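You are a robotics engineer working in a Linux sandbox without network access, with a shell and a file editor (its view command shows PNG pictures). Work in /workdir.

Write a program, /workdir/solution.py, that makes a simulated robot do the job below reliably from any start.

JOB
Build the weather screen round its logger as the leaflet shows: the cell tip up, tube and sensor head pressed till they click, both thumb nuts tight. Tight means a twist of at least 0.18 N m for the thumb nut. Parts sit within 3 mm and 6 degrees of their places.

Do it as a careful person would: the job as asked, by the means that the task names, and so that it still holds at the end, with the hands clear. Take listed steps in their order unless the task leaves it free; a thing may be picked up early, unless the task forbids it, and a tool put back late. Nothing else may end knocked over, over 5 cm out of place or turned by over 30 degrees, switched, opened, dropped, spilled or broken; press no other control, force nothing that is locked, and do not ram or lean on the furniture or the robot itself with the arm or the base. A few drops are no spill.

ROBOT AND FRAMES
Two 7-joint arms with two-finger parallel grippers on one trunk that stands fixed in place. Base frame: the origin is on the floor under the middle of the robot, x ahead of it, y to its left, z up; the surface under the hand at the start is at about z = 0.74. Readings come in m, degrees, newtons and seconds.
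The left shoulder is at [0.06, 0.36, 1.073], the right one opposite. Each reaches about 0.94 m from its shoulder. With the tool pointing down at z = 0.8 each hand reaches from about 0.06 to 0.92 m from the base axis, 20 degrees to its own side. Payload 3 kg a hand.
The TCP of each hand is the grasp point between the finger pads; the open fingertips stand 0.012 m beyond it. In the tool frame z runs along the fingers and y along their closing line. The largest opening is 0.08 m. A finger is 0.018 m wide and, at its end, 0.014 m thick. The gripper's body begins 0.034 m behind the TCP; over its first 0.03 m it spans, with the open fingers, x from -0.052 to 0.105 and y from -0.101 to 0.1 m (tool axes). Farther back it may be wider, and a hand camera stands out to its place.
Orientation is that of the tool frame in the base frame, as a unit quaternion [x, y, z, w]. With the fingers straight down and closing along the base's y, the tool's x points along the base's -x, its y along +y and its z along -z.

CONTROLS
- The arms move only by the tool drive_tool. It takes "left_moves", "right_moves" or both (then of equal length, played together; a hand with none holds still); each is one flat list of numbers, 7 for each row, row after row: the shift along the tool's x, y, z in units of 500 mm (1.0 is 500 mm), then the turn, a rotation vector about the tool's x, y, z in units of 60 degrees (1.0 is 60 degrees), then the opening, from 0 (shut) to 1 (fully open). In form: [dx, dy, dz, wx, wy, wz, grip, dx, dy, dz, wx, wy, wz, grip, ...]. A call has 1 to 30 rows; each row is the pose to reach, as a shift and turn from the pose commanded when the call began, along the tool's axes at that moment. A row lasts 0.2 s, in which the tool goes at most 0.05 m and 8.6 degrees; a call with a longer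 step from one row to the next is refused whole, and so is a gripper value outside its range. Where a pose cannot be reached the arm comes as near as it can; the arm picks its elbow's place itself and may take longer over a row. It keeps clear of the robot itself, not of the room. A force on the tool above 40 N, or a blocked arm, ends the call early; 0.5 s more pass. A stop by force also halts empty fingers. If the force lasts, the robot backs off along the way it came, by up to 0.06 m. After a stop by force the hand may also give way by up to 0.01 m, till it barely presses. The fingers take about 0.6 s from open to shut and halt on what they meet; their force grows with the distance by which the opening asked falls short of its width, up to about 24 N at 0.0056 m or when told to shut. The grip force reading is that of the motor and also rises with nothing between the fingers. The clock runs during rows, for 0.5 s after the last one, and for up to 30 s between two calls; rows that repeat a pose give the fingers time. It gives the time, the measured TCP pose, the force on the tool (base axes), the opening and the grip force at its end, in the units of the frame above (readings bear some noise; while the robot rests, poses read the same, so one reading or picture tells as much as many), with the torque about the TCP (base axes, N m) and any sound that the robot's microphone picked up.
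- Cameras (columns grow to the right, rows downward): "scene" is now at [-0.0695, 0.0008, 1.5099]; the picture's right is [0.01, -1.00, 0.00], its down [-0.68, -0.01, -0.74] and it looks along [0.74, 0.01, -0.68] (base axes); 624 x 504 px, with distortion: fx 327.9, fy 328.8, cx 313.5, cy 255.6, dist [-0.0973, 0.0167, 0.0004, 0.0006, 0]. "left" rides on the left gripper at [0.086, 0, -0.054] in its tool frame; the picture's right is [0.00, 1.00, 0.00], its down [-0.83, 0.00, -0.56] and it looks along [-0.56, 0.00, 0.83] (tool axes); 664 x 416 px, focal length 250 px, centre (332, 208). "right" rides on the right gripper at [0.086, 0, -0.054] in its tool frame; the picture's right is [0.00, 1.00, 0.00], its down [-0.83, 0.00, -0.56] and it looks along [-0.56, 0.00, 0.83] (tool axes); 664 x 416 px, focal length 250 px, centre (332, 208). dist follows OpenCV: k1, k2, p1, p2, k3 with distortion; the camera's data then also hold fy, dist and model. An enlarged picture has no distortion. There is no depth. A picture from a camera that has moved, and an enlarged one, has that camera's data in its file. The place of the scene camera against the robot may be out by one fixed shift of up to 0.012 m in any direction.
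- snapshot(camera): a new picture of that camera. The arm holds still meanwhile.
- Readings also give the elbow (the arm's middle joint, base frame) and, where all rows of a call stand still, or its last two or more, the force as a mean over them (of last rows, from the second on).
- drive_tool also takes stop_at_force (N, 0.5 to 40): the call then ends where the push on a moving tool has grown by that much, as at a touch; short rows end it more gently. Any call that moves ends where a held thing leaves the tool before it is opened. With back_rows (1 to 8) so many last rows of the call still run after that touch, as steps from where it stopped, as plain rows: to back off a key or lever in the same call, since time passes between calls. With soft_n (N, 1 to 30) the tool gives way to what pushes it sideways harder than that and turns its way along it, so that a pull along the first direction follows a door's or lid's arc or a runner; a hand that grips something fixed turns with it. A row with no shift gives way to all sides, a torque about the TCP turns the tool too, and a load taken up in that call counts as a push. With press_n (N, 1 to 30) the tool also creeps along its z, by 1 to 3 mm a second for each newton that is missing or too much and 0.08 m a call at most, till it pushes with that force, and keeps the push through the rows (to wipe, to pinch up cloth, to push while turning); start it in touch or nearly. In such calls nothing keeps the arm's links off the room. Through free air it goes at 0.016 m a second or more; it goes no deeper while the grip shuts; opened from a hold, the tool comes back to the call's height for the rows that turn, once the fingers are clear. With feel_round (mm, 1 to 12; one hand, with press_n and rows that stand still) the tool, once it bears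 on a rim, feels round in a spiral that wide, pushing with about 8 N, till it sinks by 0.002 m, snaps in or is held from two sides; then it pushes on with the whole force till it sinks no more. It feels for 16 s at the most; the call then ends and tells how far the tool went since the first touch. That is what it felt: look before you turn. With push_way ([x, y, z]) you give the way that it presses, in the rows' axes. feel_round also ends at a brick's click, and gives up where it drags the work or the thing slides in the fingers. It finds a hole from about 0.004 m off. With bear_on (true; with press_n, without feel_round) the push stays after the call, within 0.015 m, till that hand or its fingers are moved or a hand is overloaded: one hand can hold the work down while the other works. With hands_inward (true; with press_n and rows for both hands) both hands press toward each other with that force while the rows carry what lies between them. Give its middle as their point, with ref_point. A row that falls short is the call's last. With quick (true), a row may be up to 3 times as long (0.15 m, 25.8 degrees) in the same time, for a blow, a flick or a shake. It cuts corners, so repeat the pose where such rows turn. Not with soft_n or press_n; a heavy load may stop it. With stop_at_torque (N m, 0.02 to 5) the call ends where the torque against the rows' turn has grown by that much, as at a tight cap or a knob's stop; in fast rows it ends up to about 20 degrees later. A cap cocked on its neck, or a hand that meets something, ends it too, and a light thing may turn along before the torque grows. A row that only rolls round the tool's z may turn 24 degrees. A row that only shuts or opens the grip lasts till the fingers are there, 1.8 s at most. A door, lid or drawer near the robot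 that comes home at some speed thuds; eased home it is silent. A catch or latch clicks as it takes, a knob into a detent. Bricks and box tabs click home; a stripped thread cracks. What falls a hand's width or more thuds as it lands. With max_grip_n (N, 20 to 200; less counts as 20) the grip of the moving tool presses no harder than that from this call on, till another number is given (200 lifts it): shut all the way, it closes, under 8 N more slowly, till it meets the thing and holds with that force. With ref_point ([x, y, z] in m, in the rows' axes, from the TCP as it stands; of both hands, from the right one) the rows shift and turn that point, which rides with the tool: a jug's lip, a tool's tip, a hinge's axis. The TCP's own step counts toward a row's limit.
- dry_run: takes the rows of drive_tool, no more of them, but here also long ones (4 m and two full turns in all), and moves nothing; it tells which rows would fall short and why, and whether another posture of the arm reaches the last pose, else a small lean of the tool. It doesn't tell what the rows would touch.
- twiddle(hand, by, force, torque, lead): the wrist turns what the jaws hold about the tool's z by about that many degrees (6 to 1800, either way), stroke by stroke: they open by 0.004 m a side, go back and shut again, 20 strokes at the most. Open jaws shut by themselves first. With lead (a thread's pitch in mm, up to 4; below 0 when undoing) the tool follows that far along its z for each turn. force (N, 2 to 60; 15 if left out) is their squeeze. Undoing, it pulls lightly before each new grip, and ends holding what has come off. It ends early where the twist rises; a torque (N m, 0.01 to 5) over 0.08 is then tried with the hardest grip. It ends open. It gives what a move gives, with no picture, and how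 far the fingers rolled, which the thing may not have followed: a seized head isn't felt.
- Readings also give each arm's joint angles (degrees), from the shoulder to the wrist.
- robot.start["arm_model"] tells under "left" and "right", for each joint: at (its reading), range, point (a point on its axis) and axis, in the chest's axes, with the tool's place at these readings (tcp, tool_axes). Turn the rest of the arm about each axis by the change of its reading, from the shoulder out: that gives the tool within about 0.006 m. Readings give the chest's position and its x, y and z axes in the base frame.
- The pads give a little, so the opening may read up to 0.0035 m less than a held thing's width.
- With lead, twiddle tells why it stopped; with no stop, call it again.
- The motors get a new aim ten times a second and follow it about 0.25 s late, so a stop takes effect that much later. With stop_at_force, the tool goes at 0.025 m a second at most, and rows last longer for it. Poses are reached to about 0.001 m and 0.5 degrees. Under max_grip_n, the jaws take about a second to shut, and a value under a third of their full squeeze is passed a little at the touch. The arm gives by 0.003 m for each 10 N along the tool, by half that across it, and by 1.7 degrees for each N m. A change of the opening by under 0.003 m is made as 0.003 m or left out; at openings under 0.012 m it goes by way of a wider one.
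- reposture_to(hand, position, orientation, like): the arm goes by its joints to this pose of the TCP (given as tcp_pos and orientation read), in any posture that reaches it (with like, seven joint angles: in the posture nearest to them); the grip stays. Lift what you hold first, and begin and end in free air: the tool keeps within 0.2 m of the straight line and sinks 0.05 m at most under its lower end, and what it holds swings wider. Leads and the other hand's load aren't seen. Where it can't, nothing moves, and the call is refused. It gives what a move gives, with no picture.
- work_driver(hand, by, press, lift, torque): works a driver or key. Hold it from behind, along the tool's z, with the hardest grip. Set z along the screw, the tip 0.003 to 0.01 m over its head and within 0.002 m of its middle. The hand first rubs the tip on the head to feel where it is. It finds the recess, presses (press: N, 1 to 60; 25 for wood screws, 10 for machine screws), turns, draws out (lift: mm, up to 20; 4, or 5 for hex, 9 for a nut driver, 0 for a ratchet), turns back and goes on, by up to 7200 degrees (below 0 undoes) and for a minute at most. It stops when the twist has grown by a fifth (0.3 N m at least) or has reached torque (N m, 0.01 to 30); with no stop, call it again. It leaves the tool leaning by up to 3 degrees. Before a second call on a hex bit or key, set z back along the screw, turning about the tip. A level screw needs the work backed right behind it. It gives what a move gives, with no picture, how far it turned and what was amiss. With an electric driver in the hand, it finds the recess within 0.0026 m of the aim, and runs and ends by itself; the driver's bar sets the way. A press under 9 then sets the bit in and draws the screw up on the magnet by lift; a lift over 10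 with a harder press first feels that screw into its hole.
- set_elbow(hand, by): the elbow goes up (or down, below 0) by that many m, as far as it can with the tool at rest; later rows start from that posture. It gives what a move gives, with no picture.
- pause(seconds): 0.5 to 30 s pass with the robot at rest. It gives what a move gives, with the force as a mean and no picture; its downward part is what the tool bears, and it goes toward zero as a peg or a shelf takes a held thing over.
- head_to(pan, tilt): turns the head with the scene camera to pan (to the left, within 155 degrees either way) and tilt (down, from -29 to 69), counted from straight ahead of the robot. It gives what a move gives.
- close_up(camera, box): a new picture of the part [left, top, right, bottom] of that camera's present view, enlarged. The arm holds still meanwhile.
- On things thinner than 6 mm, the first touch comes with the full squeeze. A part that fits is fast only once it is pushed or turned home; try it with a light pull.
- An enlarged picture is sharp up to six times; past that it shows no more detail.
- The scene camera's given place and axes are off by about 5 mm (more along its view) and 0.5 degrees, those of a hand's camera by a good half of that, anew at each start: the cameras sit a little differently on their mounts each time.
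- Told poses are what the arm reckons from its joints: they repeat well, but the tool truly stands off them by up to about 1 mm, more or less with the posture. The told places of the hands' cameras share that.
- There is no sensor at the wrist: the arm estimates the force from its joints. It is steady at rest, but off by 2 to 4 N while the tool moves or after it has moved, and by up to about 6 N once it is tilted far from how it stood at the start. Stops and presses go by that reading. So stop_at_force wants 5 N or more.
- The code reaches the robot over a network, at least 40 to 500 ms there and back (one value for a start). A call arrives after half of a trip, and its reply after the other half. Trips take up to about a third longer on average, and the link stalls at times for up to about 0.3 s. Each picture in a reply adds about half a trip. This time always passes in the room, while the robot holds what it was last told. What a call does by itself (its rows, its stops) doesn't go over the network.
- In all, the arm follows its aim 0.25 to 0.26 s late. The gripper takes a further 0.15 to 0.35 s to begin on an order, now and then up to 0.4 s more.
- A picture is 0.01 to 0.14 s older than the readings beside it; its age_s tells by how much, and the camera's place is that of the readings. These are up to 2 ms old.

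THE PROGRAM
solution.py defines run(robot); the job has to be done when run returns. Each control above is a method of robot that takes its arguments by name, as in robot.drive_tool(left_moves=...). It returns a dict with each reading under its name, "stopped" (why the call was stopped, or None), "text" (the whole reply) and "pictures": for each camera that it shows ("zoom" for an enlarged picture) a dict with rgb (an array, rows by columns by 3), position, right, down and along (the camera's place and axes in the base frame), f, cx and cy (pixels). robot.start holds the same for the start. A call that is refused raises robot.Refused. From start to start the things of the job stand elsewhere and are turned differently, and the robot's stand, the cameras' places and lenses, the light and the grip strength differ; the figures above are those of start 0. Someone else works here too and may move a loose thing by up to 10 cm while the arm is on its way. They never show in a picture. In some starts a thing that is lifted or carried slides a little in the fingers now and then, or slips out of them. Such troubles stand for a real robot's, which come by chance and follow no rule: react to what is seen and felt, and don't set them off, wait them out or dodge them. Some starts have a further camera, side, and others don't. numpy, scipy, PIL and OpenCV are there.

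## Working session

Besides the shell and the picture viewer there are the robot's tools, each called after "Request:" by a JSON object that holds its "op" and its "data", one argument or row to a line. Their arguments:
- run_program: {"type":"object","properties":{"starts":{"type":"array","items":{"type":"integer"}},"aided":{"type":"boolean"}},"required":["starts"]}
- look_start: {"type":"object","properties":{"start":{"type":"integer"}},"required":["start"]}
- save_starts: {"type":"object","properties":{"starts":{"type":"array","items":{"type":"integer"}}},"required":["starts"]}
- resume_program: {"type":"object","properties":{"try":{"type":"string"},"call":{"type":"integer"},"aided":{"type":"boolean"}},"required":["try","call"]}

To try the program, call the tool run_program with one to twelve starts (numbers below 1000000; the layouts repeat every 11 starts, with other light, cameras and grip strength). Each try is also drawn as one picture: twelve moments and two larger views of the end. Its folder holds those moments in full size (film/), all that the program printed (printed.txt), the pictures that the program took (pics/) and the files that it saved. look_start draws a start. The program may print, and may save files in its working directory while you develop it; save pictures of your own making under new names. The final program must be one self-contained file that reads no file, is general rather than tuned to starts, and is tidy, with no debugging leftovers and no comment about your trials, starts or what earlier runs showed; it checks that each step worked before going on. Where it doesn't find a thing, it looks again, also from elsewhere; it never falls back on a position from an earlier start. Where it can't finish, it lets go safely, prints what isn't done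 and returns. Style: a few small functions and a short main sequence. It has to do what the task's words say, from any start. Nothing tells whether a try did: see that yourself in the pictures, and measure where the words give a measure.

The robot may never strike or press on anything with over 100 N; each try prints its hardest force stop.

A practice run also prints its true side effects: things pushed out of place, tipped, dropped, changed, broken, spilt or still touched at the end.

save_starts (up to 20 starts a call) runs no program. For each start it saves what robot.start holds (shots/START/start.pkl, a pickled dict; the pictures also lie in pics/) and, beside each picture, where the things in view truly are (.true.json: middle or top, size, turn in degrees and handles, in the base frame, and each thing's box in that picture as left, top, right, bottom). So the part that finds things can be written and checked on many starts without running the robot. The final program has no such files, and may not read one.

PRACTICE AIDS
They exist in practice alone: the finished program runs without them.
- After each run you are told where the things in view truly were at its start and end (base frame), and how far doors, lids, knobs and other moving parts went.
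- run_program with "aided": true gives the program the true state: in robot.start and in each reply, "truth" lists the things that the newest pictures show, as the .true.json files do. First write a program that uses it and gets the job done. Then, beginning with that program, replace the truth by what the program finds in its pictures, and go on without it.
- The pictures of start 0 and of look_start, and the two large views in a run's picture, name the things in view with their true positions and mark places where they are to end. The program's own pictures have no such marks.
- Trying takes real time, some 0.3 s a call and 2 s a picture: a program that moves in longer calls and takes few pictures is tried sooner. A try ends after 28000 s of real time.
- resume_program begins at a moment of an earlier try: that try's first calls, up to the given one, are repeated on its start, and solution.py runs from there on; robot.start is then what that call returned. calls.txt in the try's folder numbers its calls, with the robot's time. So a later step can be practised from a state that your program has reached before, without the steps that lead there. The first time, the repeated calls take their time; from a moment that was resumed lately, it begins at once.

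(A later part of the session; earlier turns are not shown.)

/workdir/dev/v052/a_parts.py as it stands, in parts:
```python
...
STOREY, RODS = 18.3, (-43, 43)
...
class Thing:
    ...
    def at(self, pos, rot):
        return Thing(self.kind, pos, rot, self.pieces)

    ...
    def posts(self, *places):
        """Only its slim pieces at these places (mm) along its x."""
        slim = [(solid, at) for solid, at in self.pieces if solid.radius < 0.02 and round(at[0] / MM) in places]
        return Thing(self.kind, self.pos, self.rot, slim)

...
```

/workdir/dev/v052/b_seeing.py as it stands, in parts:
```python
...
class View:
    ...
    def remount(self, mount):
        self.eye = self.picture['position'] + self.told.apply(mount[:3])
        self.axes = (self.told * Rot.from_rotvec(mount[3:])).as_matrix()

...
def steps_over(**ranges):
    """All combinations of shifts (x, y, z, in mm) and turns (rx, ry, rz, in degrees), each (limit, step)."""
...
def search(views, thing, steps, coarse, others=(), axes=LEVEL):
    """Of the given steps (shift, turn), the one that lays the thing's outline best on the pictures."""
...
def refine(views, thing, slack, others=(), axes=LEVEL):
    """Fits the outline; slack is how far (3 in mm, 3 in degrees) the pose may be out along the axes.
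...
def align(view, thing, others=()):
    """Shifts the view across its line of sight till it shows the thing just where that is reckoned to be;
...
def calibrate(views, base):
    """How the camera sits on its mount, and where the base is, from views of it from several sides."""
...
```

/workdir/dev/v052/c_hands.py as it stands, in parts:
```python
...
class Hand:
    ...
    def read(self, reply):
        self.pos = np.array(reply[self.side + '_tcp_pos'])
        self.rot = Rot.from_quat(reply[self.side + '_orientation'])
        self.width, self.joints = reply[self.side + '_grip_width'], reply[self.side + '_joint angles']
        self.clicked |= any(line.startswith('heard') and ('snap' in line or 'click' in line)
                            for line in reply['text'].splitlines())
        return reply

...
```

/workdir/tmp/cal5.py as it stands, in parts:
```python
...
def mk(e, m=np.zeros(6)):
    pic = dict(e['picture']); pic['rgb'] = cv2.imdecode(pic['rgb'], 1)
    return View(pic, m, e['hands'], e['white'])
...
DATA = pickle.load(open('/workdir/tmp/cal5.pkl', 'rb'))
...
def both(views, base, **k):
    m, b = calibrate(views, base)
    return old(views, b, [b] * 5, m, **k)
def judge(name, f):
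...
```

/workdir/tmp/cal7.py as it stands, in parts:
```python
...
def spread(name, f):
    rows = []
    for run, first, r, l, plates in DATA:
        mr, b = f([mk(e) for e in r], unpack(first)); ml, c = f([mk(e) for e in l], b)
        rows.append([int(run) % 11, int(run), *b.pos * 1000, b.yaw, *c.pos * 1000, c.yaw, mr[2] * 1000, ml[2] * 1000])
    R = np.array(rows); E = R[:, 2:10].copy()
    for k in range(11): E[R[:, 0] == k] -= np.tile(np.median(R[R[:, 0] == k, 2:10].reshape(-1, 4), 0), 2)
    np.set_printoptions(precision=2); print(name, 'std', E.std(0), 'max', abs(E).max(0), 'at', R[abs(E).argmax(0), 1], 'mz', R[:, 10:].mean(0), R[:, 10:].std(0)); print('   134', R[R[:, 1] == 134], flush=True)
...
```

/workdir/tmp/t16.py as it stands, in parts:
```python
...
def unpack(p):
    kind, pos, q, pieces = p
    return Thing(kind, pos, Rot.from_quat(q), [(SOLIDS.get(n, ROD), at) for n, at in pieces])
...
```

```bash
cd /workdir; sed -n 44,104p dev/b_seeing.py; cat dev/c_hands.py
```

```text
        table = red - green <= np.percentile(red - green, 25)
        colour = np.stack([green - np.median(green[table]), red - green, blue - green], -1)
        return np.argmin([np.linalg.norm((colour - tint) * [0.5, 1, 1], axis=-1) for _, tint in TINTS], 0)

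    def mask(self, colour):
        return np.float32([name == colour for name, _ in TINTS])[self.tints]

    def frames(self, uv):
        return ((uv > 3) & (uv < np.array(self.image.shape[1::-1]) - 4)).all(-1)

    def shows(self, points):
        """Whether the points lie in the picture, with no hand in front of them."""
        shown = self.frames(self.project(points))
        for pos, rot, boxes in self.hands:
            eye, rays = rot.inv().apply(self.eye - pos), (points - self.eye) @ rot.as_matrix() + 1e-9
            for low, high in boxes:
                a, b = (low - eye) / rays, (high - eye) / rays
                enter, leave = np.minimum(a, b).max(-1), np.maximum(a, b).min(-1)
                shown &= (enter > leave) | (enter < 0) | (enter > 1)
        return shown


def sample(image, uv):
    grid = uv.astype(np.float32).reshape(-1, uv.shape[-2], 2)
    values = cv2.remap(image, grid, None, cv2.INTER_LINEAR, borderMode=cv2.BORDER_REPLICATE)
    return values.reshape(uv.shape[:-1] + image.shape[2:])


def outline(view, thing, others=()):
    """The thing's lines that nothing hides: points in its own axes, and their normals in the picture."""
    local, tangent, outward = thing.edges(view.eye).transpose(1, 0, 2)
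    start = thing.world(local + 0.4 * MM * outward)
    keep = view.shows(start)
    rays = start[keep, None] + unit(view.eye - start[keep])[:, None] * np.arange(1, 140, 1.5)[:, None] * MM
    near = [t for t in (thing, *others) if span(t.pos, thing.pos) < 0.2]
    keep[keep] = ~np.any([t.contains(rays).any(1) for t in near], 0)
    along = unit(view.project(thing.world(local + 1e-4 * tangent)) - view.project(thing.world(local)))
    return local[keep], along[keep, ::-1] * [1, -1]


def steps_over(**ranges):
    """All combinations of shifts (x, y, z, in mm) and turns (rx, ry, rz, in degrees), each (limit, step)."""
    values = []
    for name, size in zip(('x', 'y', 'z', 'rx', 'ry', 'rz'), (MM,) * 3 + (DEG,) * 3):
        limit, step = ranges.get(name, (0, 1))
        values.append(np.arange(-limit, limit + step / 2, step) * size)
    return np.array(list(itertools.product(*values)))


def search(views, thing, steps, coarse, others=(), axes=LEVEL):
    """Of the given steps (shift, turn), the one that lays the thing's outline best on the pictures."""
    spins = Rot.from_rotvec(axes.apply(steps[:, 3:])).as_matrix().transpose(0, 2, 1)
    pivots = (thing.pivot + axes.apply(steps[:, :3]))[:, None]
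    score = -0.03 * ((steps / (steps.max(0) + 1e-9)) ** 2).sum(1)
    for view in views:
        local, normal = (a[::1 + len(a) // 250] for a in outline(view, thing, others))
        if len(local) > 7:
            uv = view.project((thing.world(local) - thing.pivot) @ spins + pivots)
            width = max(1.0, 0.7 * coarse * view.scale(thing.pivot))
            smooth = cv2.GaussianBlur(view.log, (0, 0), width / 2)
            change = np.linalg.norm(sample(smooth, uv + width * normal) - sample(smooth, uv - width * normal), axis=-1)
# ---------------------------------------------------------------- the hands

FULL_OPENING = 80 * MM


def pointing(yaw, pitch):
    """The tool straight down, then pitched forward about its closing line and turned about the upright."""
    return turn(Z, yaw) * turn(Y, -pitch) * turn(Y, 180)


def hand_boxes(width):
    """Fingers, palm, camera and wrist as boxes (low corner, high corner) in the tool's axes."""
    y = width / 2 / MM
    finger = np.array([[(-6, y, 4), (6, y + 15, 12)], [(-9.5, y, -12), (9.5, y + 15, 8.5)],
                       [(-11, y + 6, -19), (11, y + 19, -12)], [(-12, y + 10, -36), (12, y + 29, -19)]])
    body = [[(-52, -102, -160), (35, 102, -35)], [(35, -25, -90), (105, 25, -35)], [(-50, -50, -270), (50, 50, -110)]]
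    return np.sort(np.concatenate([finger, finger * [1, -1, 1], body]), axis=1) * MM


def hand_depth(rot, width):
    """How far the hand reaches under its TCP when it is turned so."""
    return -(hand_boxes(width) * rot.inv().apply(Z)).min(1).sum(1).min()


class Hand:
    """One arm with its gripper and camera."""

    def __init__(self, robot, side):
        self.robot, self.side, self.sign = robot, side, 1 if side == 'left' else -1
        self.shoulder = np.array([0.06, 0.36 * self.sign, 1.073])
        self.mount, self.white = np.zeros(6), np.zeros(3)  # of its camera, as in View
        self.held = None  # the part in its fingers, in the tool's axes
        self.source = None  # the tool's pose when it took that part
        self.clicked = False
        self.read(robot.start)
        self.opening, self.aim = self.width, self.pos
        self.lens = robot.start['pictures'][side]
        self.eye = self.rot.inv().apply(self.lens['position'] - self.pos)
        self.gaze = self.rot.inv() * View(self.lens).told

    def read(self, reply):
        self.pos = np.array(reply[self.side + '_tcp_pos'])
        self.rot = Rot.from_quat(reply[self.side + '_orientation'])
        self.width, self.joints = reply[self.side + '_grip_width'], reply[self.side + '_joint angles']
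        self.clicked |= any(line.startswith('heard') and ('snap' in line or 'click' in line)
                            for line in reply['text'].splitlines())
        return reply

    @property
    def part(self):
        return self.held.at(self.pos + self.rot.apply(self.held.pos), self.rot * self.held.rot)

    @part.setter
    def part(self, thing):
        self.held = thing.at(self.rot.inv().apply(thing.pos - self.pos), self.rot.inv() * thing.rot)

    def wrist(self, pos, rot):
        """Where the forearm ends at that pose."""
        axis = rot.apply(Z)
        return pos - 0.207 * axis + 0.088 * unit(np.cross(axis, np.cross(self.shoulder - pos, axis)))

    def spare_reach(self, pos, rot):
        """How much farther the arm could stretch at that pose."""
        return 0.718 - np.linalg.norm(self.wrist(pos, rot) - self.shoulder)

    def clearance(self, pos, rot, opening, points, table):
        """How near the arm at that pose comes to the points or the table; gaps to low things count threefold."""
        low, high = hand_boxes(opening).transpose(1, 2, 0)[..., None]
        local = rot.inv().apply(points - pos).T[:, None]
        gaps = np.maximum(low - local, local - high).max(0).min(0) * np.where(points[:, 2] < table + 11 * MM, 3, 1)
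        forearm = np.linspace(self.wrist(pos, rot), self.shoulder, 12)[:4]
        return min(gaps.min(), cdist(forearm, points).min() - 0.06, 3 * (pos[2] - hand_depth(rot, opening) - table))

    def drive(self, pos=None, rot=None, step=45 * MM, rest=1, **options):
        """One straight move, with some rows of rest at its end. The arm stops a little off the place that it
        is sent to, its aim, from which the next move counts."""
        pos = self.aim if pos is None else pos
        shift = self.rot.inv().apply(pos - self.aim)
        spin = 0 * Z if rot is None else (self.rot.inv() * rot).as_rotvec() / DEG
        count = int(np.clip(np.ceil(max(np.linalg.norm(shift) / step, np.linalg.norm(spin) / 8)), 1, 30 - rest))
        shares = np.minimum(np.arange(1, count + rest + 1) / count, 1)
        rows = [[*shift * s / 0.5, *spin * s / 60, min(self.opening / FULL_OPENING, 1)] for s in shares]
        reply = self.read(self.robot.drive_tool(**{self.side + '_moves': np.ravel(rows).tolist()}, **options))
        self.aim = (pos + self.pos) / 2 if np.linalg.norm(pos - self.pos) < 1.3 * MM else self.pos
        if self.held and self.width / MM < GRIPS[self.held.kind].width / 2:
            kind, self.held = self.held.kind, None
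            raise Setback(f'the {kind} slipped out of the fingers')
        return reply

    def move(self, pos, rot=None, within=2 * MM):
        """Goes through free air, slowly where that is downward, till the tool is that near the pose."""
        rot = self.rot if rot is None else rot
        for _ in range(4):
            if np.linalg.norm(pos - self.pos) + 0.03 * (rot * self.rot.inv()).magnitude() < within:
                return
            downward = self.pos[2] - pos[2] > span(pos, self.pos)
            if self.drive(pos, rot, (12 if downward else 45) * MM, rest=2)['stopped']:
                break
        if np.linalg.norm(pos - self.pos) > within + 3 * MM:
            raise Blocked(f'the {self.side} hand did not get where it was sent')

    def travel(self, pos, rot, height, opening):
        """Up to the height, across while empty fingers take that opening, and down to the pose."""
        far = span(pos, self.pos) > 15 * MM or (rot * self.rot.inv()).magnitude() > 8 * DEG
        if far:
            self.move(self.pos + max(height - self.pos[2], 0) * Z, within=10 * MM)
        self.opening = 0 if self.held else opening
        if far:
            self.move(pos + max(height - pos[2], 0) * Z, rot, within=6 * MM)
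        self.move(pos, rot)

    @property
    def wound(self):
        """Whether the shoulder has wound itself up, its first joint against its third."""
        return abs(self.joints[2]) > 45

    def unwind(self):
        like = [self.joints[0] + self.joints[2], self.joints[1], 0, *self.joints[3:]]
        self.read(self.robot.reposture_to(hand=self.side, position=self.pos.tolist(),
                                          orientation=self.rot.as_quat().tolist(), like=like))
        self.aim = self.pos

    def grip(self, opening):
        self.opening = opening
        self.held = None if opening else self.held
        self.drive(rest=0)

    def lower(self, by, step, force=10):
        """Goes straight down till it meets that force; gives how far it came."""
        start = self.pos[2]
        self.drive(self.aim - by * Z, step=step, stop_at_force=force)
        return start - self.pos[2]

    def press(self, force, **options):
        self.drive(rest=12, press_n=force, push_way=self.rot.inv().apply(-Z).tolist(), **options)

    def screw(self, degrees):
        """Turns the nut between the fingers down; says whether it is tight."""
        reply = self.read(self.robot.twiddle(hand=self.side, by=degrees, lead=LEAD, torque=TWIST, force=15))
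        self.opening, self.aim = self.width, self.pos
        return 'torque' in (reply['stopped'] or '')

    def viewpoint(self, point, distance, yaw, pitch, raised=0):
        """The pose from which the camera sees the point, that many degrees from its axis toward the fingers."""
        rot = pointing(yaw, pitch)
        ray = (rot * self.gaze * turn(X, -raised)).apply(Z)
        return point - distance * ray - rot.apply(self.eye), rot

    def picture(self, point, field):
        """An enlarged picture that shows about field metres round the point, from top to bottom."""
        q = (self.rot * self.gaze).inv().apply(point - self.pos - self.rot.apply(self.eye)) - self.mount[:3]
        size = np.array(self.lens['rgb'].shape[1::-1])
        half = size / 2 * np.clip(field * self.lens['f'] / q[2] / size[1], 1 / 6, 0.98)
        middle = np.clip(q[:2] / q[2] * self.lens['f'] + [self.lens['cx'], self.lens['cy']], half, size - half)
        box = np.rint(np.r_[middle - half, middle + half]).astype(int).tolist()
        return self.robot.close_up(camera=self.side, box=box)['pictures']['zoom']
```

```bash
cd /workdir; cat dev/d_job.py
```

```text
# ---------------------------------------------------------------- the job

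# Spots of the table that a hand looks at, y toward its own side, in the order in which it tries them.
SPOTS = [(0.66, 0.3), (0.87, 0.3), (0.76, 0.0), (0.6, 0.05), (0.9, 0.1), (0.58, 0.45), (0.86, 0.5)]
# Views of the base for calibration: distance, yaw toward the other side, pitch.
ROUND_THE_BASE = [(0.38, 46, 22), (0.23, 70, 5), (0.23, 60, 35), (0.23, -20, 35), (0.25, -20, 5)]
ATTEMPTS = 5


class Job:
    """The two hands and what is known of the table."""

    def __init__(self, robot):
        self.robot, self.hands = robot, [Hand(robot, 'right'), Hand(robot, 'left')]
        self.troubles = Setback, robot.Refused, ValueError, cv2.error
        self.base = Thing('base', TABLE * Z)
        self.loose = []  # the parts that have been seen and are not yet on the base
        self.boards = np.zeros((0, 3))  # points on their tops
        self.missed = set()  # the kinds of which a part may have fallen over
        self.snags = []  # in the present step: what the fingers met, and what turned out to be no part

    @property
    def table(self):
        return self.base.pos[2]

    def other(self, hand):
        return self.hands[hand is self.hands[0]]

    def look(self, hand, point, field):
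        hands = [(h.pos, h.rot, hand_boxes(h.width)) for h in self.hands]
        return View(hand.picture(point, field), hand.mount, hands, hand.white)

    def travel(self, hand, pos, rot, opening=FULL_OPENING):
        hanging = max(25, GRIPS[hand.held.kind].height if hand.held else 0) * MM
        try:
            hand.travel(pos, rot, self.table + self.base.top + hanging + 20 * MM, opening)
        except Blocked:
            self.snags.append([hand.wrist(pos, rot)])
            raise

    def withdraw(self, hand, pos, rot):
        """Brings the hand to a pose in free air, where the arm has room to unwind."""
        self.travel(hand, pos, rot)
        if hand.wound:
            hand.unwind()

    def park(self, hand):
        self.withdraw(hand, np.array([0.55, 0.35 * hand.sign, self.table + 0.28]), pointing(0, 0))

    def watch(self, hand, beside=0):
        """Brings the hand to where it sees the top of the rods, across the other hand's heading."""
        yaw = -hand.sign * np.clip(46 - hand.sign * beside, 32, 80)
        self.withdraw(hand, *hand.viewpoint(self.base.world(ROD_TOP * Z), 0.4, yaw, 22, 9))

    def view_of(self, hand, spot):
        point = np.array([spot[0], spot[1] * hand.sign, self.table])
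        yaw = heading(point - hand.shoulder)
        self.travel(hand, *hand.viewpoint(point, 0.37, yaw, -10 if span(point, hand.shoulder) < 0.83 else 0))
        return self.look(hand, point, 0.3)

    def find_base(self):
        for spot, hand in itertools.product(sorted(SPOTS, key=lambda spot: spot[1]), self.hands):
            self.park(self.other(hand))
            view = self.view_of(hand, spot)
            fits = [standing(view, self.base.at(place, LEVEL), slack=5) for place in blobs(view, 'base', self.table)]
            base, quality = best(fits)
            if quality > 0.45:
                self.base = base
                return
        raise Setback('the base was not found')

    def calibrate(self, hand):
        self.park(self.other(hand))
        middle, views = self.base.world(0.07 * Z), []
        for distance, yaw, pitch in ROUND_THE_BASE:
            self.travel(hand, *hand.viewpoint(middle, distance, -hand.sign * yaw, pitch))
            views.append(self.look(hand, middle, 0.19))
        hand.mount, self.base = calibrate(views, self.base)
        white = np.median([circle(view, view.log, self.base, 30 * MM, DISC_TOP) for view in views], (0, 1))
        hand.white = hand.white + white - white[1]

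    def survey(self, hand, spot):
        """Looks at a spot of the table and brings what is known of it up to date."""
        view = self.view_of(hand, spot)
        self.loose = [t for t in self.loose if not view.shows(t.middle + t.solid.radius * round_z(4)).all()]
        self.boards = np.concatenate([self.boards[~view.shows(self.boards)], boards_in(view, self.table)])
        found = [fit for kind in GRIPS for fit in parts_in(view, kind, self.table, [self.base])]
        found += [fit for kind in sorted(self.missed) for fit in fallen_in(view, kind, self.table, [self.base])]
        for thing, _ in sorted(found, key=lambda fit: -fit[1]):
            if not any(thing.overlaps(known) for known in self.loose + [self.base]):
                self.loose.append(thing)

    # ------------------------------------------------------------ taking a part

    def obstacles(self, things, near):
        """Points on the things, the boards and the snags round a place, and under what overhangs."""
        points = np.concatenate([thing.surface for thing in things] + [self.boards] + self.snags)
        points = np.concatenate([points, points - 35 * MM * Z])
        points = points[(points[:, 2] > self.table) & (np.hypot(*(points - near).T[:2]) < 0.35)]
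        return np.concatenate([points, [near - Z]])

    def strain(self, hand, rot, pos, opening, points, ample=8 * MM):
        """How awkward that pose is for the hand; infinite where it cannot be had."""
        reach, askew = min(hand.spare_reach(pos + up * Z, rot) for up in (0, 0.06)), heading(-rot.apply(X))
        room = hand.clearance(pos, rot, opening, points, self.table) if reach > 2 * MM and abs(askew) < 95 else 0
        if room < 2 * MM:
            return np.inf
        return 3 * max(0, 1 - reach / 0.02) ** 2 + 5 * max(0, 1 - room / ample) ** 2 + (askew / 50) ** 2

    def grasp(self, hand, rot, part, points):
        """The cost, the TCP's place and the opening to take the part, if need be with the edges of the pads."""
        pos, opening = part.grasp(rot)
        pos[2] = max(pos[2], self.table + FINGERTIPS)
        for shift in 0, 5, -5:
            shifted = pos + shift * MM * np.cross(rot.apply(Y), Z)
            cost = self.strain(hand, rot, shifted, opening, points, 14 * MM)
            if cost < np.inf:
                return cost + abs(shift), shifted, opening
        return np.inf, pos, opening

    def ways_on(self, hand, part, step, points):
        """Ways to take a standing part and put it on, as (cost, orientation at the part, at the base).
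        Its holes tell how a plate has to be turned; other parts go on best square to the rods' line."""
        grip, yaws = GRIPS[part.kind], np.arange(-88, 89, 8)
        pos, opening = self.base.seat(step, step.leave + grip.height).pos, (grip.width + grip.leave) * MM
        stack = self.base.surface[self.base.surface[:, 2] > pos[2] - 0.06]
        slant = LEVEL if part.plumb else Rot.from_rotvec(np.cross(Z, part.axis))
        for pitch in range(10, 41, 5):
            here = [slant * pointing(yaw, pitch) for yaw in yaws]
            there = [pointing(yaw, pitch) for yaw in half_turn(yaws + self.base.yaw - (part.yaw if part.wide else 90))]
            first = [self.grasp(hand, rot, part, points)[0] for rot in here]
            second = [self.strain(hand, rot, pos, opening, stack, 6 * MM) for rot in there]
            for i in range(len(yaws)):
                j = i if part.wide else np.argmin(second + (yaws / 15) ** 2)
                yield first[i] + second[j] + ((pitch - 15) / 20) ** 2, here[i], there[j]

    def ways_up(self, hand, part, points):
        """Ways to take a fallen part, best those from which the hand can pitch it farthest toward upright.
        A short one that is hemmed in may be taken askew or by its ends."""
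        asides = (0, 12, -12, 24, -24, 90, 78, 102) if part.solid.height < 0.04 else (0,)
        for aside, back, pitch in itertools.product(asides, (0, 180), range(-42, 23, 8)):
            rot = pointing(heading(part.axis) + aside + back, pitch)
            gain = max((pointing(0, last) * rot.inv()).apply(part.axis)[2] for last in (25, -42))
            askew = abs(np.sin(2 * np.arcsin(0.999 * rot.apply(Y) @ part.axis)))
            yield self.grasp(hand, rot, part, points)[0] - 30 * gain + 15 * askew, rot, None

    def plan(self, part, step):
        """The hand for this part and how it is turned at the part and at the base, or None."""
        if any(span(part.middle, snag[0]) < 8 * MM for snag in self.snags):
            return None
        points = self.obstacles([t for t in self.loose + [self.base] if t is not part], part.pos)
        for hand in sorted(self.hands, key=lambda h: span(h.shoulder, part.pos)):
            ways = self.ways_on(hand, part, step, points) if part.upright else self.ways_up(hand, part, points)
            cost, here, there = min(ways, key=lambda way: way[0])
            if cost < np.inf:
                return hand, here, there

    def choose(self, step):
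        """A part for this step that can be taken, a fallen one first; looks round if none is known."""
        for spot, hand in [(None, None)] + list(itertools.product(SPOTS, self.hands)):
            if spot:
                self.missed.add(step.kind)
                self.watch(self.other(hand))
                self.survey(hand, spot)
            for part in sorted(self.loose, key=lambda t: (t.plumb, span(t.pos, self.base.pos))):
                plan = part.kind == step.kind and self.plan(part, step)
                if plan:
                    return part, *plan
        self.snags.clear()
        raise Setback(f'no {step.kind} was found within reach')

    def approach(self, step):
        """Brings a hand to just over a part, and looks again till that stays where it was seen."""
        for _ in range(8):
            part, hand, here, there = self.choose(step)
            if part.upright:
                self.watch(self.other(hand), heading(-there.apply(X)))
            else:
                self.park(self.other(hand))
            if hand.wound:
                self.watch(hand)
            pos, opening = part.grasp(here)
            self.travel(hand, np.r_[pos[:2], part.extent(Z)[1] + 24 * MM], here, opening)
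            self.loose.remove(part)
            others = self.loose + [self.base]
            seen, quality = resting(self.look(hand, part.middle, part.field), part, others)
            cost, pos, _ = self.grasp(hand, here, seen, self.obstacles(others, pos))
            swing, spin = np.linalg.norm(seen.axis - part.axis) / DEG, abs(half_turn(seen.yaw - part.yaw))
            turned = max(swing, spin) > 4 if part.wide else swing > 11
            if quality < 0.5:
                self.snags.append([part.middle])
                self.survey(hand, part.pos[:2] * [1, hand.sign])
            elif turned or span(seen.pivot, part.pivot) > 7 * MM or cost == np.inf:
                self.loose.append(seen)
            else:
                return hand, seen, pos, there
        raise Setback(f'the {step.kind} did not stay where it was seen')

    def take(self, hand, part, pos):
        """Grips the part with the TCP at that place, and lifts it."""
        hand.move(np.r_[pos[:2], hand.pos[2] - 4 * MM], within=1.1 * MM)
        way, opening = hand.pos[2] - pos[2], hand.opening
        if hand.lower(way if part.upright else way + 4 * MM, 3 * MM) < way - 3 * MM:
            tips = lattice([0], [opening / 2 + 7 * MM, -opening / 2 - 7 * MM], [14 * MM])
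            self.snags.append(hand.pos + hand.rot.apply(tips))
            raise Setback(f'the fingers met something on the way down to the {part.kind}')
        hand.grip(0)
        widths = np.array([GRIPS[part.kind].width * MM] + [part.solid.height - MM] * (not part.upright))
        if abs(hand.width - widths).min() > 3 * MM:
            hand.grip(opening)
            raise Setback(f'the fingers did not close on the {part.kind}')
        hand.part, hand.source = part, (hand.pos, hand.rot)
        hand.drive(hand.pos + 0.03 * Z, step=8 * MM, rest=0)

    def set_down(self, hand, pos, rot):
        self.travel(hand, pos + 15 * MM * Z, rot)
        hand.lower(18 * MM, 1.5 * MM)
        self.let_go(hand)

    def ways_down(self, hand, place):
        """Ways to let the held part go over that place, best those in which it is low and well short of tipping."""
        points, opening = self.obstacles(self.loose + [self.base], place), hand.width + 10 * MM
        for rot in itertools.starmap(pointing, itertools.product(range(-90, 91, 30), range(-70, 56, 5))):
            part = hand.held.at(rot.apply(hand.held.pos), rot * hand.held.rot)
            lean, hanging = np.arccos(0.9999 * part.axis[2]) / part.solid.tipping, -part.extent(Z)[0]
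            pos = place + max(hanging, hand_depth(rot, opening) + 5 * MM) * Z
            cost = self.strain(hand, rot, pos, opening, points) - 40 * span(pos, self.base.pos)
            cost += 100 * max(0, -hand.sign * hand.wrist(pos, rot)[1])
            yield cost + 40 * lean ** 2 + (pos[2] - place[2] - hanging) / MM + 6 * abs(part.axis[1]), pos, rot

    def stand_up(self, hand):
        """Turns the held part as near to upright as the hand can, and lets it settle on the bare table."""
        places = sorted(bare_places(self.view_of(hand, (0.64, 0.15)), self.table), key=lambda p: span(p, hand.shoulder))
        ways = [way for place in places[:30:3] for way in self.ways_down(hand, place) if way[0] < np.inf]
        if not ways:
            raise Setback('there is no room on the table')
        _, pos, rot = min(ways, key=lambda way: way[0])
        self.missed.add(hand.held.kind)
        self.set_down(hand, pos, rot)
        self.survey(hand, pos[:2] * [1, hand.sign])

    def fetch(self, step):
        """Takes a part for this step, after standing it up if need be; gives the hand and its way at the base."""
        for _ in range(6):
            hand, part, pos, there = self.approach(step)
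            self.take(hand, part, pos)
            if part.upright:
                return hand, there
            self.stand_up(hand)
        raise Setback(f'the {step.kind} would not stand')

    # ------------------------------------------------------------ putting it on

    def holding_at(self, hand, goal, rot):
        """The pose of the tool, near that orientation, in which the held part is at the goal."""
        part = rot * hand.held.rot
        rot = Rot.from_rotvec(np.cross(part.apply(Z), goal.axis)) * rot
        if goal.wide:
            rot = turn(Z, half_turn(goal.yaw - heading((rot * hand.held.rot).apply(X)))) * rot
        return goal.pos - rot.apply(hand.held.pos), rot

    def anchor(self, views, places, part):
        """Corrects the views by the base, and finely by its posts at these places."""
        if not any([align(view, self.base, [part]) for view in views]):
            raise Setback('the base is not where it was')
        for view in views:
            align(view, self.base.posts(*places), [self.base, part])

    def sight(self, hand, step):
        """Measures the part in the fingers, and then with both cameras where it is against what it goes onto."""
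        part = hand.part
        foot = part.world(0.2 * part.solid.height * Z)
        views = [self.look(h, foot, part.field) for h in (hand, self.other(hand))]
        part, quality = in_fingers(views[0], part, hand.rot, [self.base])
        if quality < 0.5:
            raise Setback(f'the {part.kind} does not sit right in the fingers')
        offset = part.pos - views[0].eye
        self.anchor(views, RODS if part.wide else [step.x], part)
        hand.part = triangulate(views, part.at(views[0].eye + offset, part.rot), [self.base])

    def line_up(self, hand, step, rot):
        """Brings the held part to just over the place where it goes on."""
        height = ROD_TOP / MM + 12
        self.travel(hand, *self.holding_at(hand, self.base.seat(step, height), rot))
        for _ in range(5):
            self.sight(hand, step)
            pos, rot = self.holding_at(hand, self.base.seat(step, height), hand.rot)
            if np.linalg.norm(pos - hand.pos) < 2.5 * MM and (rot * hand.rot.inv()).magnitude() < 3 * DEG:
                return hand.move(*self.holding_at(hand, self.base.seat(step, step.mouth + 4), rot), within=1.1 * MM)
            hand.move(pos, rot, within=1.2 * MM)
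        raise Setback(f'the {step.kind} could not be lined up')

    def short_of(self, hand, height):
        return hand.part.pos[2] - self.table - height * MM

    def sink(self, hand, height, pace, within, feel):
        """Lowers the held part to that height, in mm; where it meets something, it may feel round for the way."""
        if self.short_of(hand, height) > 0:
            hand.lower(self.short_of(hand, height), pace * MM, force=11)
        if feel and self.short_of(hand, height) > within * MM:
            hand.press(10, feel_round=3)
        return self.short_of(hand, height) < within * MM

    def insert(self, hand, step, rot):
        """Puts the held part onto its rod or into its socket; after a miss it lifts it and looks again."""
        for attempt in range(4):
            self.line_up(hand, step, rot)
            if self.sink(hand, step.mouth - 5, 1.5, 1.5, attempt) and self.sink(hand, step.leave, 3, 6, attempt):
                return
            hand.move(hand.pos + (15 * MM - self.short_of(hand, step.mouth)) * Z)
        raise Setback(f'the {step.kind} did not go on')

    def let_go(self, hand):
        grip, above = GRIPS[hand.held.kind], hand.pos + 0.04 * Z
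        hand.grip(max(hand.width, grip.width * MM) + grip.leave * MM)
        hand.move(above, within=5 * MM)

    def is_home(self, step):
        """Whether a camera sees the part of this step at its height."""
        part = self.base.seat(step)
        for hand in sorted(self.hands, key=lambda h: -span(h.pos, part.pos)):
            view = self.look(hand, part.middle, part.field)
            align(view, self.base, [part])
            seen, quality = refine([view], part, [0.5, 0.5, 4, 1, 1, 1], [self.base])
            if quality > 0.4 and abs(seen.pos[2] - part.pos[2]) < 2 * MM:
                return True
        return False

    def push_home(self, hand, step):
        """Presses on the part's top with shut fingers."""
        hand.grip(0)
        hand.move(self.base.seat(step).world((SOLIDS[step.kind].height + 25 * MM) * Z), within=1.1 * MM)
        hand.lower(15 * MM, 1.5 * MM)
        hand.press(30)
        hand.move(hand.pos + 0.04 * Z)

    def fit(self, step):
        hand, rot = self.fetch(step)
        hand.clicked = step.kind not in CLICKING
        self.insert(hand, step, rot)
        if not hand.clicked:
            hand.press(28)
        self.let_go(hand)
        if not hand.clicked:
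            self.push_home(hand, step)
        if not hand.clicked:
            raise Setback(f'the {step.kind} did not click')

    def locate(self, step):
        """Measures the base anew, in case it has been pushed or moved. The part of this step may be on it."""
        for hand in self.hands:
            self.watch(hand)
        base = self.base
        for field, limit, pace in (0.2, 16, 1), (0.4, 120, 4), (0.2, 6, 1):
            views = [self.look(hand, base.world(0.08 * Z), field) for hand in self.hands]
            base = search(views, base, steps_over(x=(limit, pace), y=(limit, pace)), pace, [base.seat(step)])
            base, _ = refine(views, base, [3, 3, 0, 0, 0, 0], [base.seat(step)])
            if pace == 1 and all([align(view, base, [base.seat(step)]) for view in views]):
                others = [base, base.seat(step)]
                rods = search(views, base.posts(*RODS), steps_over(rz=(30, 1)), 1, others)
                self.base = base.at(base.pos, refine(views, rods, [1, 1, 0.2, 0, 0, 2], others)[0].rot)
                return
        raise Setback('the base is not where it was')

    def tighten(self, step):
        """Turns the nut down, centring the fingers on it now and then, till it takes the full twist."""
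        nut = self.base.seat(step, (step.home + step.mouth) / 2)
        self.base.pieces = [(s, at) for s, at in self.base.pieces if s is not nut.solid or at[0] * step.x < 0]
        hand = min(self.hands, key=lambda h: span(h.shoulder, nut.pos))
        self.watch(self.other(hand))
        rot = pointing(heading(nut.pos - hand.shoulder), 0)
        self.travel(hand, nut.world(63 * MM * Z), rot, 40 * MM)
        nut = search([self.look(hand, nut.pivot, nut.field)], nut, steps_over(z=(4, 1)), 1, [self.base])
        for _ in range(9):
            nut, _ = refine([self.look(hand, nut.pivot, nut.field)], nut, [3, 3, 2, 0, 0, 0], [self.base])
            hand.move(nut.grasp(rot)[0], rot, within=1.1 * MM)
            if hand.screw(480):
                hand.move(hand.pos + 0.04 * Z)
                return self.locate(step)
            nut.pos[2] -= 480 / 360 * LEAD * MM
        raise Setback('the nut did not get tight')

    # ------------------------------------------------------------ when a step goes wrong

    def stand_clear(self):
        """Takes both hands away from the work, the farther one first. What one holds is put back,
        or else on the bare table."""
        for hand in sorted(self.hands, key=lambda h: -span(h.pos, self.base.pos)):
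            with contextlib.suppress(*self.troubles):
                if hand.held:
                    self.set_down(hand, *hand.source)
            with contextlib.suppress(*self.troubles):
                if hand.held:
                    self.stand_up(hand)
                self.park(hand)

    def recover(self, step):
        self.missed.add(step.kind)
        self.stand_clear()
        self.locate(step)
        for hand in self.hands:
            for spot in SPOTS[:2]:
                self.survey(hand, spot)
            self.watch(hand)

    def persist(self, task):
        """Tries a task till it works; it is told whether it has been tried before."""
        for attempt in range(ATTEMPTS - 1):
            with contextlib.suppress(*self.troubles):
                return task(again=attempt > 0)
        task(again=True)

    def get_ready(self, again):
        """Finds the base, calibrates each camera on it and finds the parts."""
        if again:
            self.stand_clear()
        self.find_base()
        for hand in self.hands:
            self.calibrate(hand)
            for spot in SPOTS[:2]:
                self.survey(hand, spot)

    def do(self, action, step, again):
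        """Does a step and sees that its part is home. After a setback it looks round first."""
        if again:
            self.recover(step)
        if not again or step in TIGHT_NUTS or not self.is_home(step):
            action(step)
            if not self.is_home(step):
                raise Setback(f'the {step.kind} is not home')
        self.base.pieces.append((SOLIDS[step.kind], np.array([step.x, 0, step.home]) * MM))
        self.snags.clear()


def run(robot):
    job = Job(robot)
    to_do = [(job.fit, step) for step in LEAFLET] + [(job.tighten, step) for step in TIGHT_NUTS]
    try:
        job.persist(job.get_ready)
        while to_do:
            job.persist(partial(job.do, *to_do[0]))
            del to_do[0]
        print('The weather screen is built.')
    except job.troubles as trouble:
        print(f'Stopped: {trouble}. Not done:', ', '.join(f'{action.__name__} {step.kind}' for action, step in to_do))
    job.stand_clear()
```

```bash
cd /workdir; cat tmp/cal5.py; echo ------; cat tmp/cal7.py
```

```text
exec(open('/workdir/dev/load.py').read())
def mk(e, m=np.zeros(6)):
    pic = dict(e['picture']); pic['rgb'] = cv2.imdecode(pic['rgb'], 1)
    return View(pic, m, e['hands'], e['white'])
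if not os.path.exists('/workdir/tmp/cal5.pkl'):
    out = []
    for d in sorted(glob.glob('/workdir/runs/04[349]_*') + glob.glob('/workdir/runs/05[02]_*')):
        run = os.path.basename(d); L = load(run)
        first = max([f for f in L['fits'] if f['views'][0][0] == 0], key=lambda f: f['q'])
        plates = []
        for f in L['fits']:
            if f['why'] == 'standing' and f['thing'][0] in ('ring', 'roof') and f['q'] > 0.6:
                e = L['views'][f['views'][0][0]]; v = mk(e, e['mount']); t = unpack(f['thing'])
                for _ in range(3): t, q = refine([v], t, [3, 3, 5, 1, 1, 0])
                plates.append((e['side'], {k: x for k, x in e['picture'].items() if k != 'rgb'}, (t.pos - v.eye) @ v.axes, t.axis @ v.axes, q))
        out.append((run[9:], first['thing'], L['views'][1:6], L['views'][8:13], plates)); _cache.clear()
    pickle.dump(out, open('/workdir/tmp/cal5.pkl', 'wb'))
DATA = pickle.load(open('/workdir/tmp/cal5.pkl', 'rb'))
def old(views, base, fits=None, x0=None, prior=(5, 5, 5, 1, 1, 1), reaches=(3.0, 2.0, 1.5), scales=(8, 1), table=0):
    slack, x = np.array([*prior, 20, 20, 20, 0, 0, 10]) * np.tile(np.repeat([MM, DEG], 3), 2), np.zeros(12)
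    if x0 is not None: x[:6] = x0 / slack[:6]
    for v in views: v.remount((x * slack)[:6])
    fits = fits or [standing(view, base, slack=5)[0] for view in views]
    for reach in reaches:
        edges = [match(view, fit, outline(view, fit), reach) for view, fit in zip(views, fits)]
        def errors(x, scale):
            for view in views:
                view.remount((x * slack)[:6])
            trial = base.moved((x * slack)[6:])
            return np.concatenate([x, table * tempered(trial.pos[2:] - TABLE, 1.5 * MM)] + [tempered(misfit(v, trial, e), scale) for v, e in zip(views, edges)])
        for scale in scales:
            x = least_squares(errors, x, args=(scale * reach / 3,)).x
        fits = [base.moved((x * slack)[6:])] * len(views)
    return (x * slack)[:6], fits[0]
def both(views, base, **k):
    m, b = calibrate(views, base)
    return old(views, b, [b] * 5, m, **k)
def judge(name, f):
    res = {'right': [], 'left': []}
    for run, first, r, l, plates in DATA:
        base = unpack(first)
        for side, es in ('right', r), ('left', l):
            m, base = f([mk(e) for e in es], base); rows = []
            for s, pic, p, ax, q in plates:
                if s == side:
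                    told = Rot.from_matrix(np.array([pic[k] for k in ('right', 'down', 'along')]).T); R = told * Rot.from_rotvec(m[3:])
                    rows.append([(pic['position'] + told.apply(m[:3]) + R.apply(p))[2] * 1000 - 740, *R.apply(ax)[:2] / DEG])
            if rows: res[side].append([*np.mean(rows, 0), base.pos[2] * 1000 - 740, *m * 1000])
    np.set_printoptions(precision=2)
    for side, a in res.items(): print(name, side, 'mean', np.mean(a, 0), '\n          std', np.std(a, 0), 'max', np.abs(a - np.mean(a, 0)).max(0)[:4], flush=True)
    return res
if __name__ == '__main__':
    print('plate z, tilt x y, base z, mount')
    judge('new', calibrate); judge('old', old); judge('both', both)
------
__name__ = 'x'; exec(open('/workdir/tmp/cal5.py').read())
def spread(name, f):
    rows = []
    for run, first, r, l, plates in DATA:
        mr, b = f([mk(e) for e in r], unpack(first)); ml, c = f([mk(e) for e in l], b)
        rows.append([int(run) % 11, int(run), *b.pos * 1000, b.yaw, *c.pos * 1000, c.yaw, mr[2] * 1000, ml[2] * 1000])
    R = np.array(rows); E = R[:, 2:10].copy()
    for k in range(11): E[R[:, 0] == k] -= np.tile(np.median(R[R[:, 0] == k, 2:10].reshape(-1, 4), 0), 2)
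    np.set_printoptions(precision=2); print(name, 'std', E.std(0), 'max', abs(E).max(0), 'at', R[abs(E).argmax(0), 1], 'mz', R[:, 10:].mean(0), R[:, 10:].std(0)); print('   134', R[R[:, 1] == 134], flush=True)
if len(sys.argv) > 1: spread('new', calibrate); spread('both', both); spread('old', old)
```

```bash
cd /workdir; cat > tmp/cal8.py <<'E'
import sys; sys.argv = sys.argv[:1] + sys.argv[1:]; which = sys.argv[1]; sys.argv = sys.argv[:1]
exec(open('/workdir/tmp/cal7.py').read())
def yawfix(views, base):
    m, b = calibrate(views, base)
    for v in views: v.remount(m)
    for _ in range(2):
        for v in views: align(v, b)
        b = b.at(b.pos, refine(views, b.posts(*RODS), [1, 1, 0.2, 0, 0, 2], [b])[0].rot)
    return m, b
def yawfix1(views, base):
    m, b = calibrate(views, base)
    for v in views: v.remount(m)
    return m, refine(views, b, [1, 1, 0, 0, 0, 2])[0]
f = dict(yawfix=yawfix, yawfix1=yawfix1, both1=lambda v, b: both(v, b, table=1), both3=lambda v, b: both(v, b, table=3, prior=(2.5,2.5,3.5,.4,.4,.4)), both6=lambda v, b: both(v, b, table=6, prior=(1,1,1.5,.2,.2,.2)), new=calibrate, old=old)[which]
spread(which, f); judge(which, f)
E
nproc; for w in yawfix yawfix1 both1 both3 both6 new old; do (OMP_NUM_THREADS=1 python tmp/cal8.py $w > tmp/cal8_$w.txt 2>&1 &) ; done; sleep 420; cat tmp/cal8_*.txt
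```

```text
2
both1 std [0.47 0.58 0.66 0.14 0.44 0.69 0.58 0.11] max [1.16 1.97 3.13 0.44 0.97 1.63 2.43 0.47] at [111.  83.  98.  83. 107. 139. 104. 104.] mz [-2.59 -2.07] [3.66 3.53]
   134 [[  2.   134.   745.15 -22.97 740.02 -97.94 746.34 -22.95 741.36 -97.99  -1.45 -10.06]]
Traceback (most recent call last):
  File "/workdir/tmp/cal8.py", line 15, in <module>
    spread(which, f); judge(which, f)
    ~~~~~~^^^^^^^^^^
  File "<string>", line 5, in spread
  File "/workdir/tmp/cal8.py", line 14, in <lambda>
    f = dict(yawfix=yawfix, yawfix1=yawfix1, both1=lambda v, b: both(v, b, table=1), both3=lambda v, b: both(v, b, table=3, prior=(2.5,2.5,3.5,.4,.4,.4)), both6=lambda v, b: both(v, b, table=6, prior=(1,1,1.5,.2,.2,.2)), new=calibrate, old=old)[which]
                                                                                                        ~~~~^^^^^^^^^^^^^^^^^^^^^^^^^^^^^^^^^^^^^^^^^^^^^
  File "<string>", line 36, in both
  File "b_seeing", line 371, in calibrate
x.Setback: a camera could not be calibrated
both6 std [0.47 0.58 0.58 0.13 0.44 0.68 0.38 0.09] max [1.15 1.93 2.68 0.43 0.96 1.66 0.94 0.22] at [111.  83.  98.  83. 107. 139. 104.  81.] mz [-2.52 -2.02] [3.64 3.52]
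   134 [[  2.   134.   745.15 -22.97 740.04 -97.93 746.33 -22.98 741.02 -97.99  -1.46  -9.8 ]]
new std [0.44 0.6  0.35 0.15 0.37 0.6  0.49 0.25] max [1.17 2.04 0.78 0.64 0.92 1.74 2.18 1.33] at [111.  83. 106. 129.  79. 106. 108. 134.] mz [-2.79 -2.68] [3.46 3.19]
   134 [[  2.   134.   745.11 -22.84 740.34 -97.7  746.11 -22.85 740.33 -96.52  -1.92 -10.31]]
old std [0.47 0.58 0.67 0.14 0.44 0.7  0.49 0.12] max [1.16 1.96 3.16 0.44 0.97 1.64 1.48 0.63] at [111.  83.  98.  83. 107. 139. 104. 104.] mz [-2.59 -2.1 ] [3.66 3.54]
   134 [[  2.   134.   745.15 -22.97 740.04 -97.94 746.35 -22.95 741.36 -97.99  -1.45 -10.06]]
yawfix std [0.44 0.6  0.35 0.1  0.37 0.6  0.49 0.1 ] max [1.17 2.05 0.78 0.37 0.92 1.74 2.18 0.38] at [111.  83. 106.  81.  79. 106. 108. 108.] mz [-2.79 -2.68] [3.46 3.19]
   134 [[  2.   134.   745.11 -22.84 740.34 -97.71 746.12 -22.85 740.33 -98.06  -1.92 -10.31]]
Traceback (most recent call last):
  File "/workdir/tmp/cal8.py", line 15, in <module>
    spread(which, f); judge(which, f)
    ~~~~~~^^^^^^^^^^
  File "<string>", line 5, in spread
  File "/workdir/tmp/cal8.py", line 11, in yawfix1
    m, b = calibrate(views, base)
           ~~~~~~~~~^^^^^^^^^^^^^
  File "b_seeing", line 371, in calibrate
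x.Setback: a camera could not be calibrated
```

```bash
cd /workdir; pkill -f cal8.py; cat > tmp/cal9.py <<'E'
__name__ = 'x'; exec(open('/workdir/tmp/cal5.py').read())
def quals(views, base):
    out = []
    for view in views:
        seen = search([view], base, steps_over(x=(16, 1), y=(16, 1), rz=(1, 1)), 1, axes=view.frame)
        for _ in range(3):
            seen, quality = refine([view], seen, [3, 3, 5, 1, 1, 1], axes=view.frame)
        out.append(round(float(quality), 2))
    return out
for run, first, r, l, plates in DATA:
    q1 = quals([mk(e) for e in r], unpack(first))
    mr, b = calibrate([mk(e) for e in r], unpack(first))
    print(run, int(run) % 11, q1, quals([mk(e) for e in l], b), flush=True)
E
python tmp/cal9.py
```

```text
79 2 [0.85, 0.79, 0.75, 0.74, 0.82] [0.82, 0.87, 0.8, 0.73, 0.86]
80 3 [0.75, 0.85, 0.68, 0.73, 0.83] [0.77, 0.78, 0.74, 0.78, 0.82]
81 4 [0.81, 0.81, 0.72, 0.75, 0.77] [0.81, 0.75, 0.7, 0.79, 0.87]
82 5 [0.79, 0.85, 0.78, 0.7, 0.9] [0.83, 0.82, 0.76, 0.75, 0.84]
83 6 [0.89, 0.85, 0.81, 0.78, 0.88] [0.82, 0.77, 0.77, 0.8, 0.82]
84 7 [0.8, 0.77, 0.83, 0.77, 0.9] [0.8, 0.85, 0.83, 0.68, 0.85]
85 8 [0.83, 0.82, 0.8, 0.7, 0.82] [0.85, 0.81, 0.76, 0.69, 0.84]
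86 9 [0.81, 0.86, 0.76, 0.76, 0.79] [0.78, 0.82, 0.69, 0.78, 0.77]
87 10 [0.84, 0.86, 0.84, 0.71, 0.86] [0.84, 0.81, 0.8, 0.76, 0.84]
88 0 [0.82, 0.93, 0.75, 0.79, 0.92] [0.77, 0.75, 0.76, 0.73, 0.79]
89 1 [0.81, 0.87, 0.8, 0.73, 0.83] [0.79, 0.72, 0.74, 0.72, 0.8]
90 2 [0.9, 0.85, 0.83, 0.77, 0.85] [0.81, 0.78, 0.73, 0.68, 0.8]
91 3 [0.83, 0.87, 0.78, 0.76, 0.86] [0.86, 0.83, 0.75, 0.77, 0.84]
92 4 [0.78, 0.84, 0.79, 0.77, 0.89] [0.77, 0.75, 0.7, 0.72, 0.81]
104 5 [0.84, 0.86, 0.78, 0.74, 0.83] [0.85, 0.83, 0.78, 0.74, 0.84]
98 10 [0.83, 0.85, 0.82, 0.74, 0.84] [0.81, 0.86, 0.76, 0.78, 0.84]
105 6 [0.74, 0.86, 0.74, 0.72, 0.83] [0.79, 0.75, 0.77, 0.67, 0.77]
106 7 [0.85, 0.83, 0.84, 0.81, 0.87] [0.77, 0.79, 0.74, 0.67, 0.87]
107 8 [0.84, 0.81, 0.79, 0.72, 0.88] [0.81, 0.85, 0.8, 0.58, 0.79]
108 9 [0.88, 0.86, 0.76, 0.79, 0.87] [0.75, 0.84, 0.75, 0.74, 0.85]
109 10 [0.82, 0.86, 0.77, 0.71, 0.86] [0.85, 0.9, 0.86, 0.76, 0.85]
110 0 [0.81, 0.82, 0.77, 0.68, 0.86] [0.79, 0.72, 0.67, 0.71, 0.81]
111 1 [0.8, 0.88, 0.82, 0.78, 0.81] [0.83, 0.76, 0.73, 0.75, 0.8]
112 2 [0.78, 0.83, 0.79, 0.74, 0.85] [0.78, 0.85, 0.81, 0.75, 0.86]
113 3 [0.79, 0.83, 0.73, 0.78, 0.83] [0.83, 0.84, 0.81, 0.78, 0.82]
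114 4 [0.77, 0.86, 0.76, 0.79, 0.87] [0.82, 0.86, 0.78, 0.82, 0.84]
115 5 [0.84, 0.86, 0.83, 0.77, 0.86] [0.83, 0.88, 0.82, 0.72, 0.85]
116 6 [0.75, 0.87, 0.79, 0.73, 0.85] [0.83, 0.88, 0.85, 0.73, 0.79]
121 0 [0.81, 0.89, 0.79, 0.7, 0.88] [0.85, 0.83, 0.81, 0.73, 0.79]
129 8 [0.76, 0.84, 0.75, 0.58, 0.83] [0.84, 0.85, 0.81, 0.78, 0.81]
130 9 [0.81, 0.88, 0.81, 0.73, 0.84] [0.75, 0.82, 0.75, 0.77, 0.79]
131 10 [0.84, 0.85, 0.81, 0.77, 0.85] [0.81, 0.74, 0.76, 0.7, 0.79]
132 0 [0.84, 0.9, 0.78, 0.76, 0.9] [0.81, 0.73, 0.78, 0.72, 0.81]
133 1 [0.8, 0.89, 0.8, 0.74, 0.88] [0.79, 0.78, 0.76, 0.54, 0.79]
134 2 [0.77, 0.76, 0.71, 0.76, 0.79] [0.78, 0.76, 0.73, 0.54, 0.64]
135 3 [0.82, 0.84, 0.72, 0.72, 0.78] [0.82, 0.8, 0.73, 0.75, 0.78]
136 4 [0.84, 0.86, 0.78, 0.74, 0.86] [0.82, 0.81, 0.76, 0.8, 0.88]
137 5 [0.8, 0.79, 0.82, 0.68, 0.87] [0.82, 0.83, 0.8, 0.66, 0.88]
138 6 [0.83, 0.9, 0.8, 0.8, 0.85] [0.8, 0.79, 0.83, 0.77, 0.82]
139 7 [0.71, 0.8, 0.73, 0.75, 0.87] [0.8, 0.79, 0.79, 0.72, 0.82]
```

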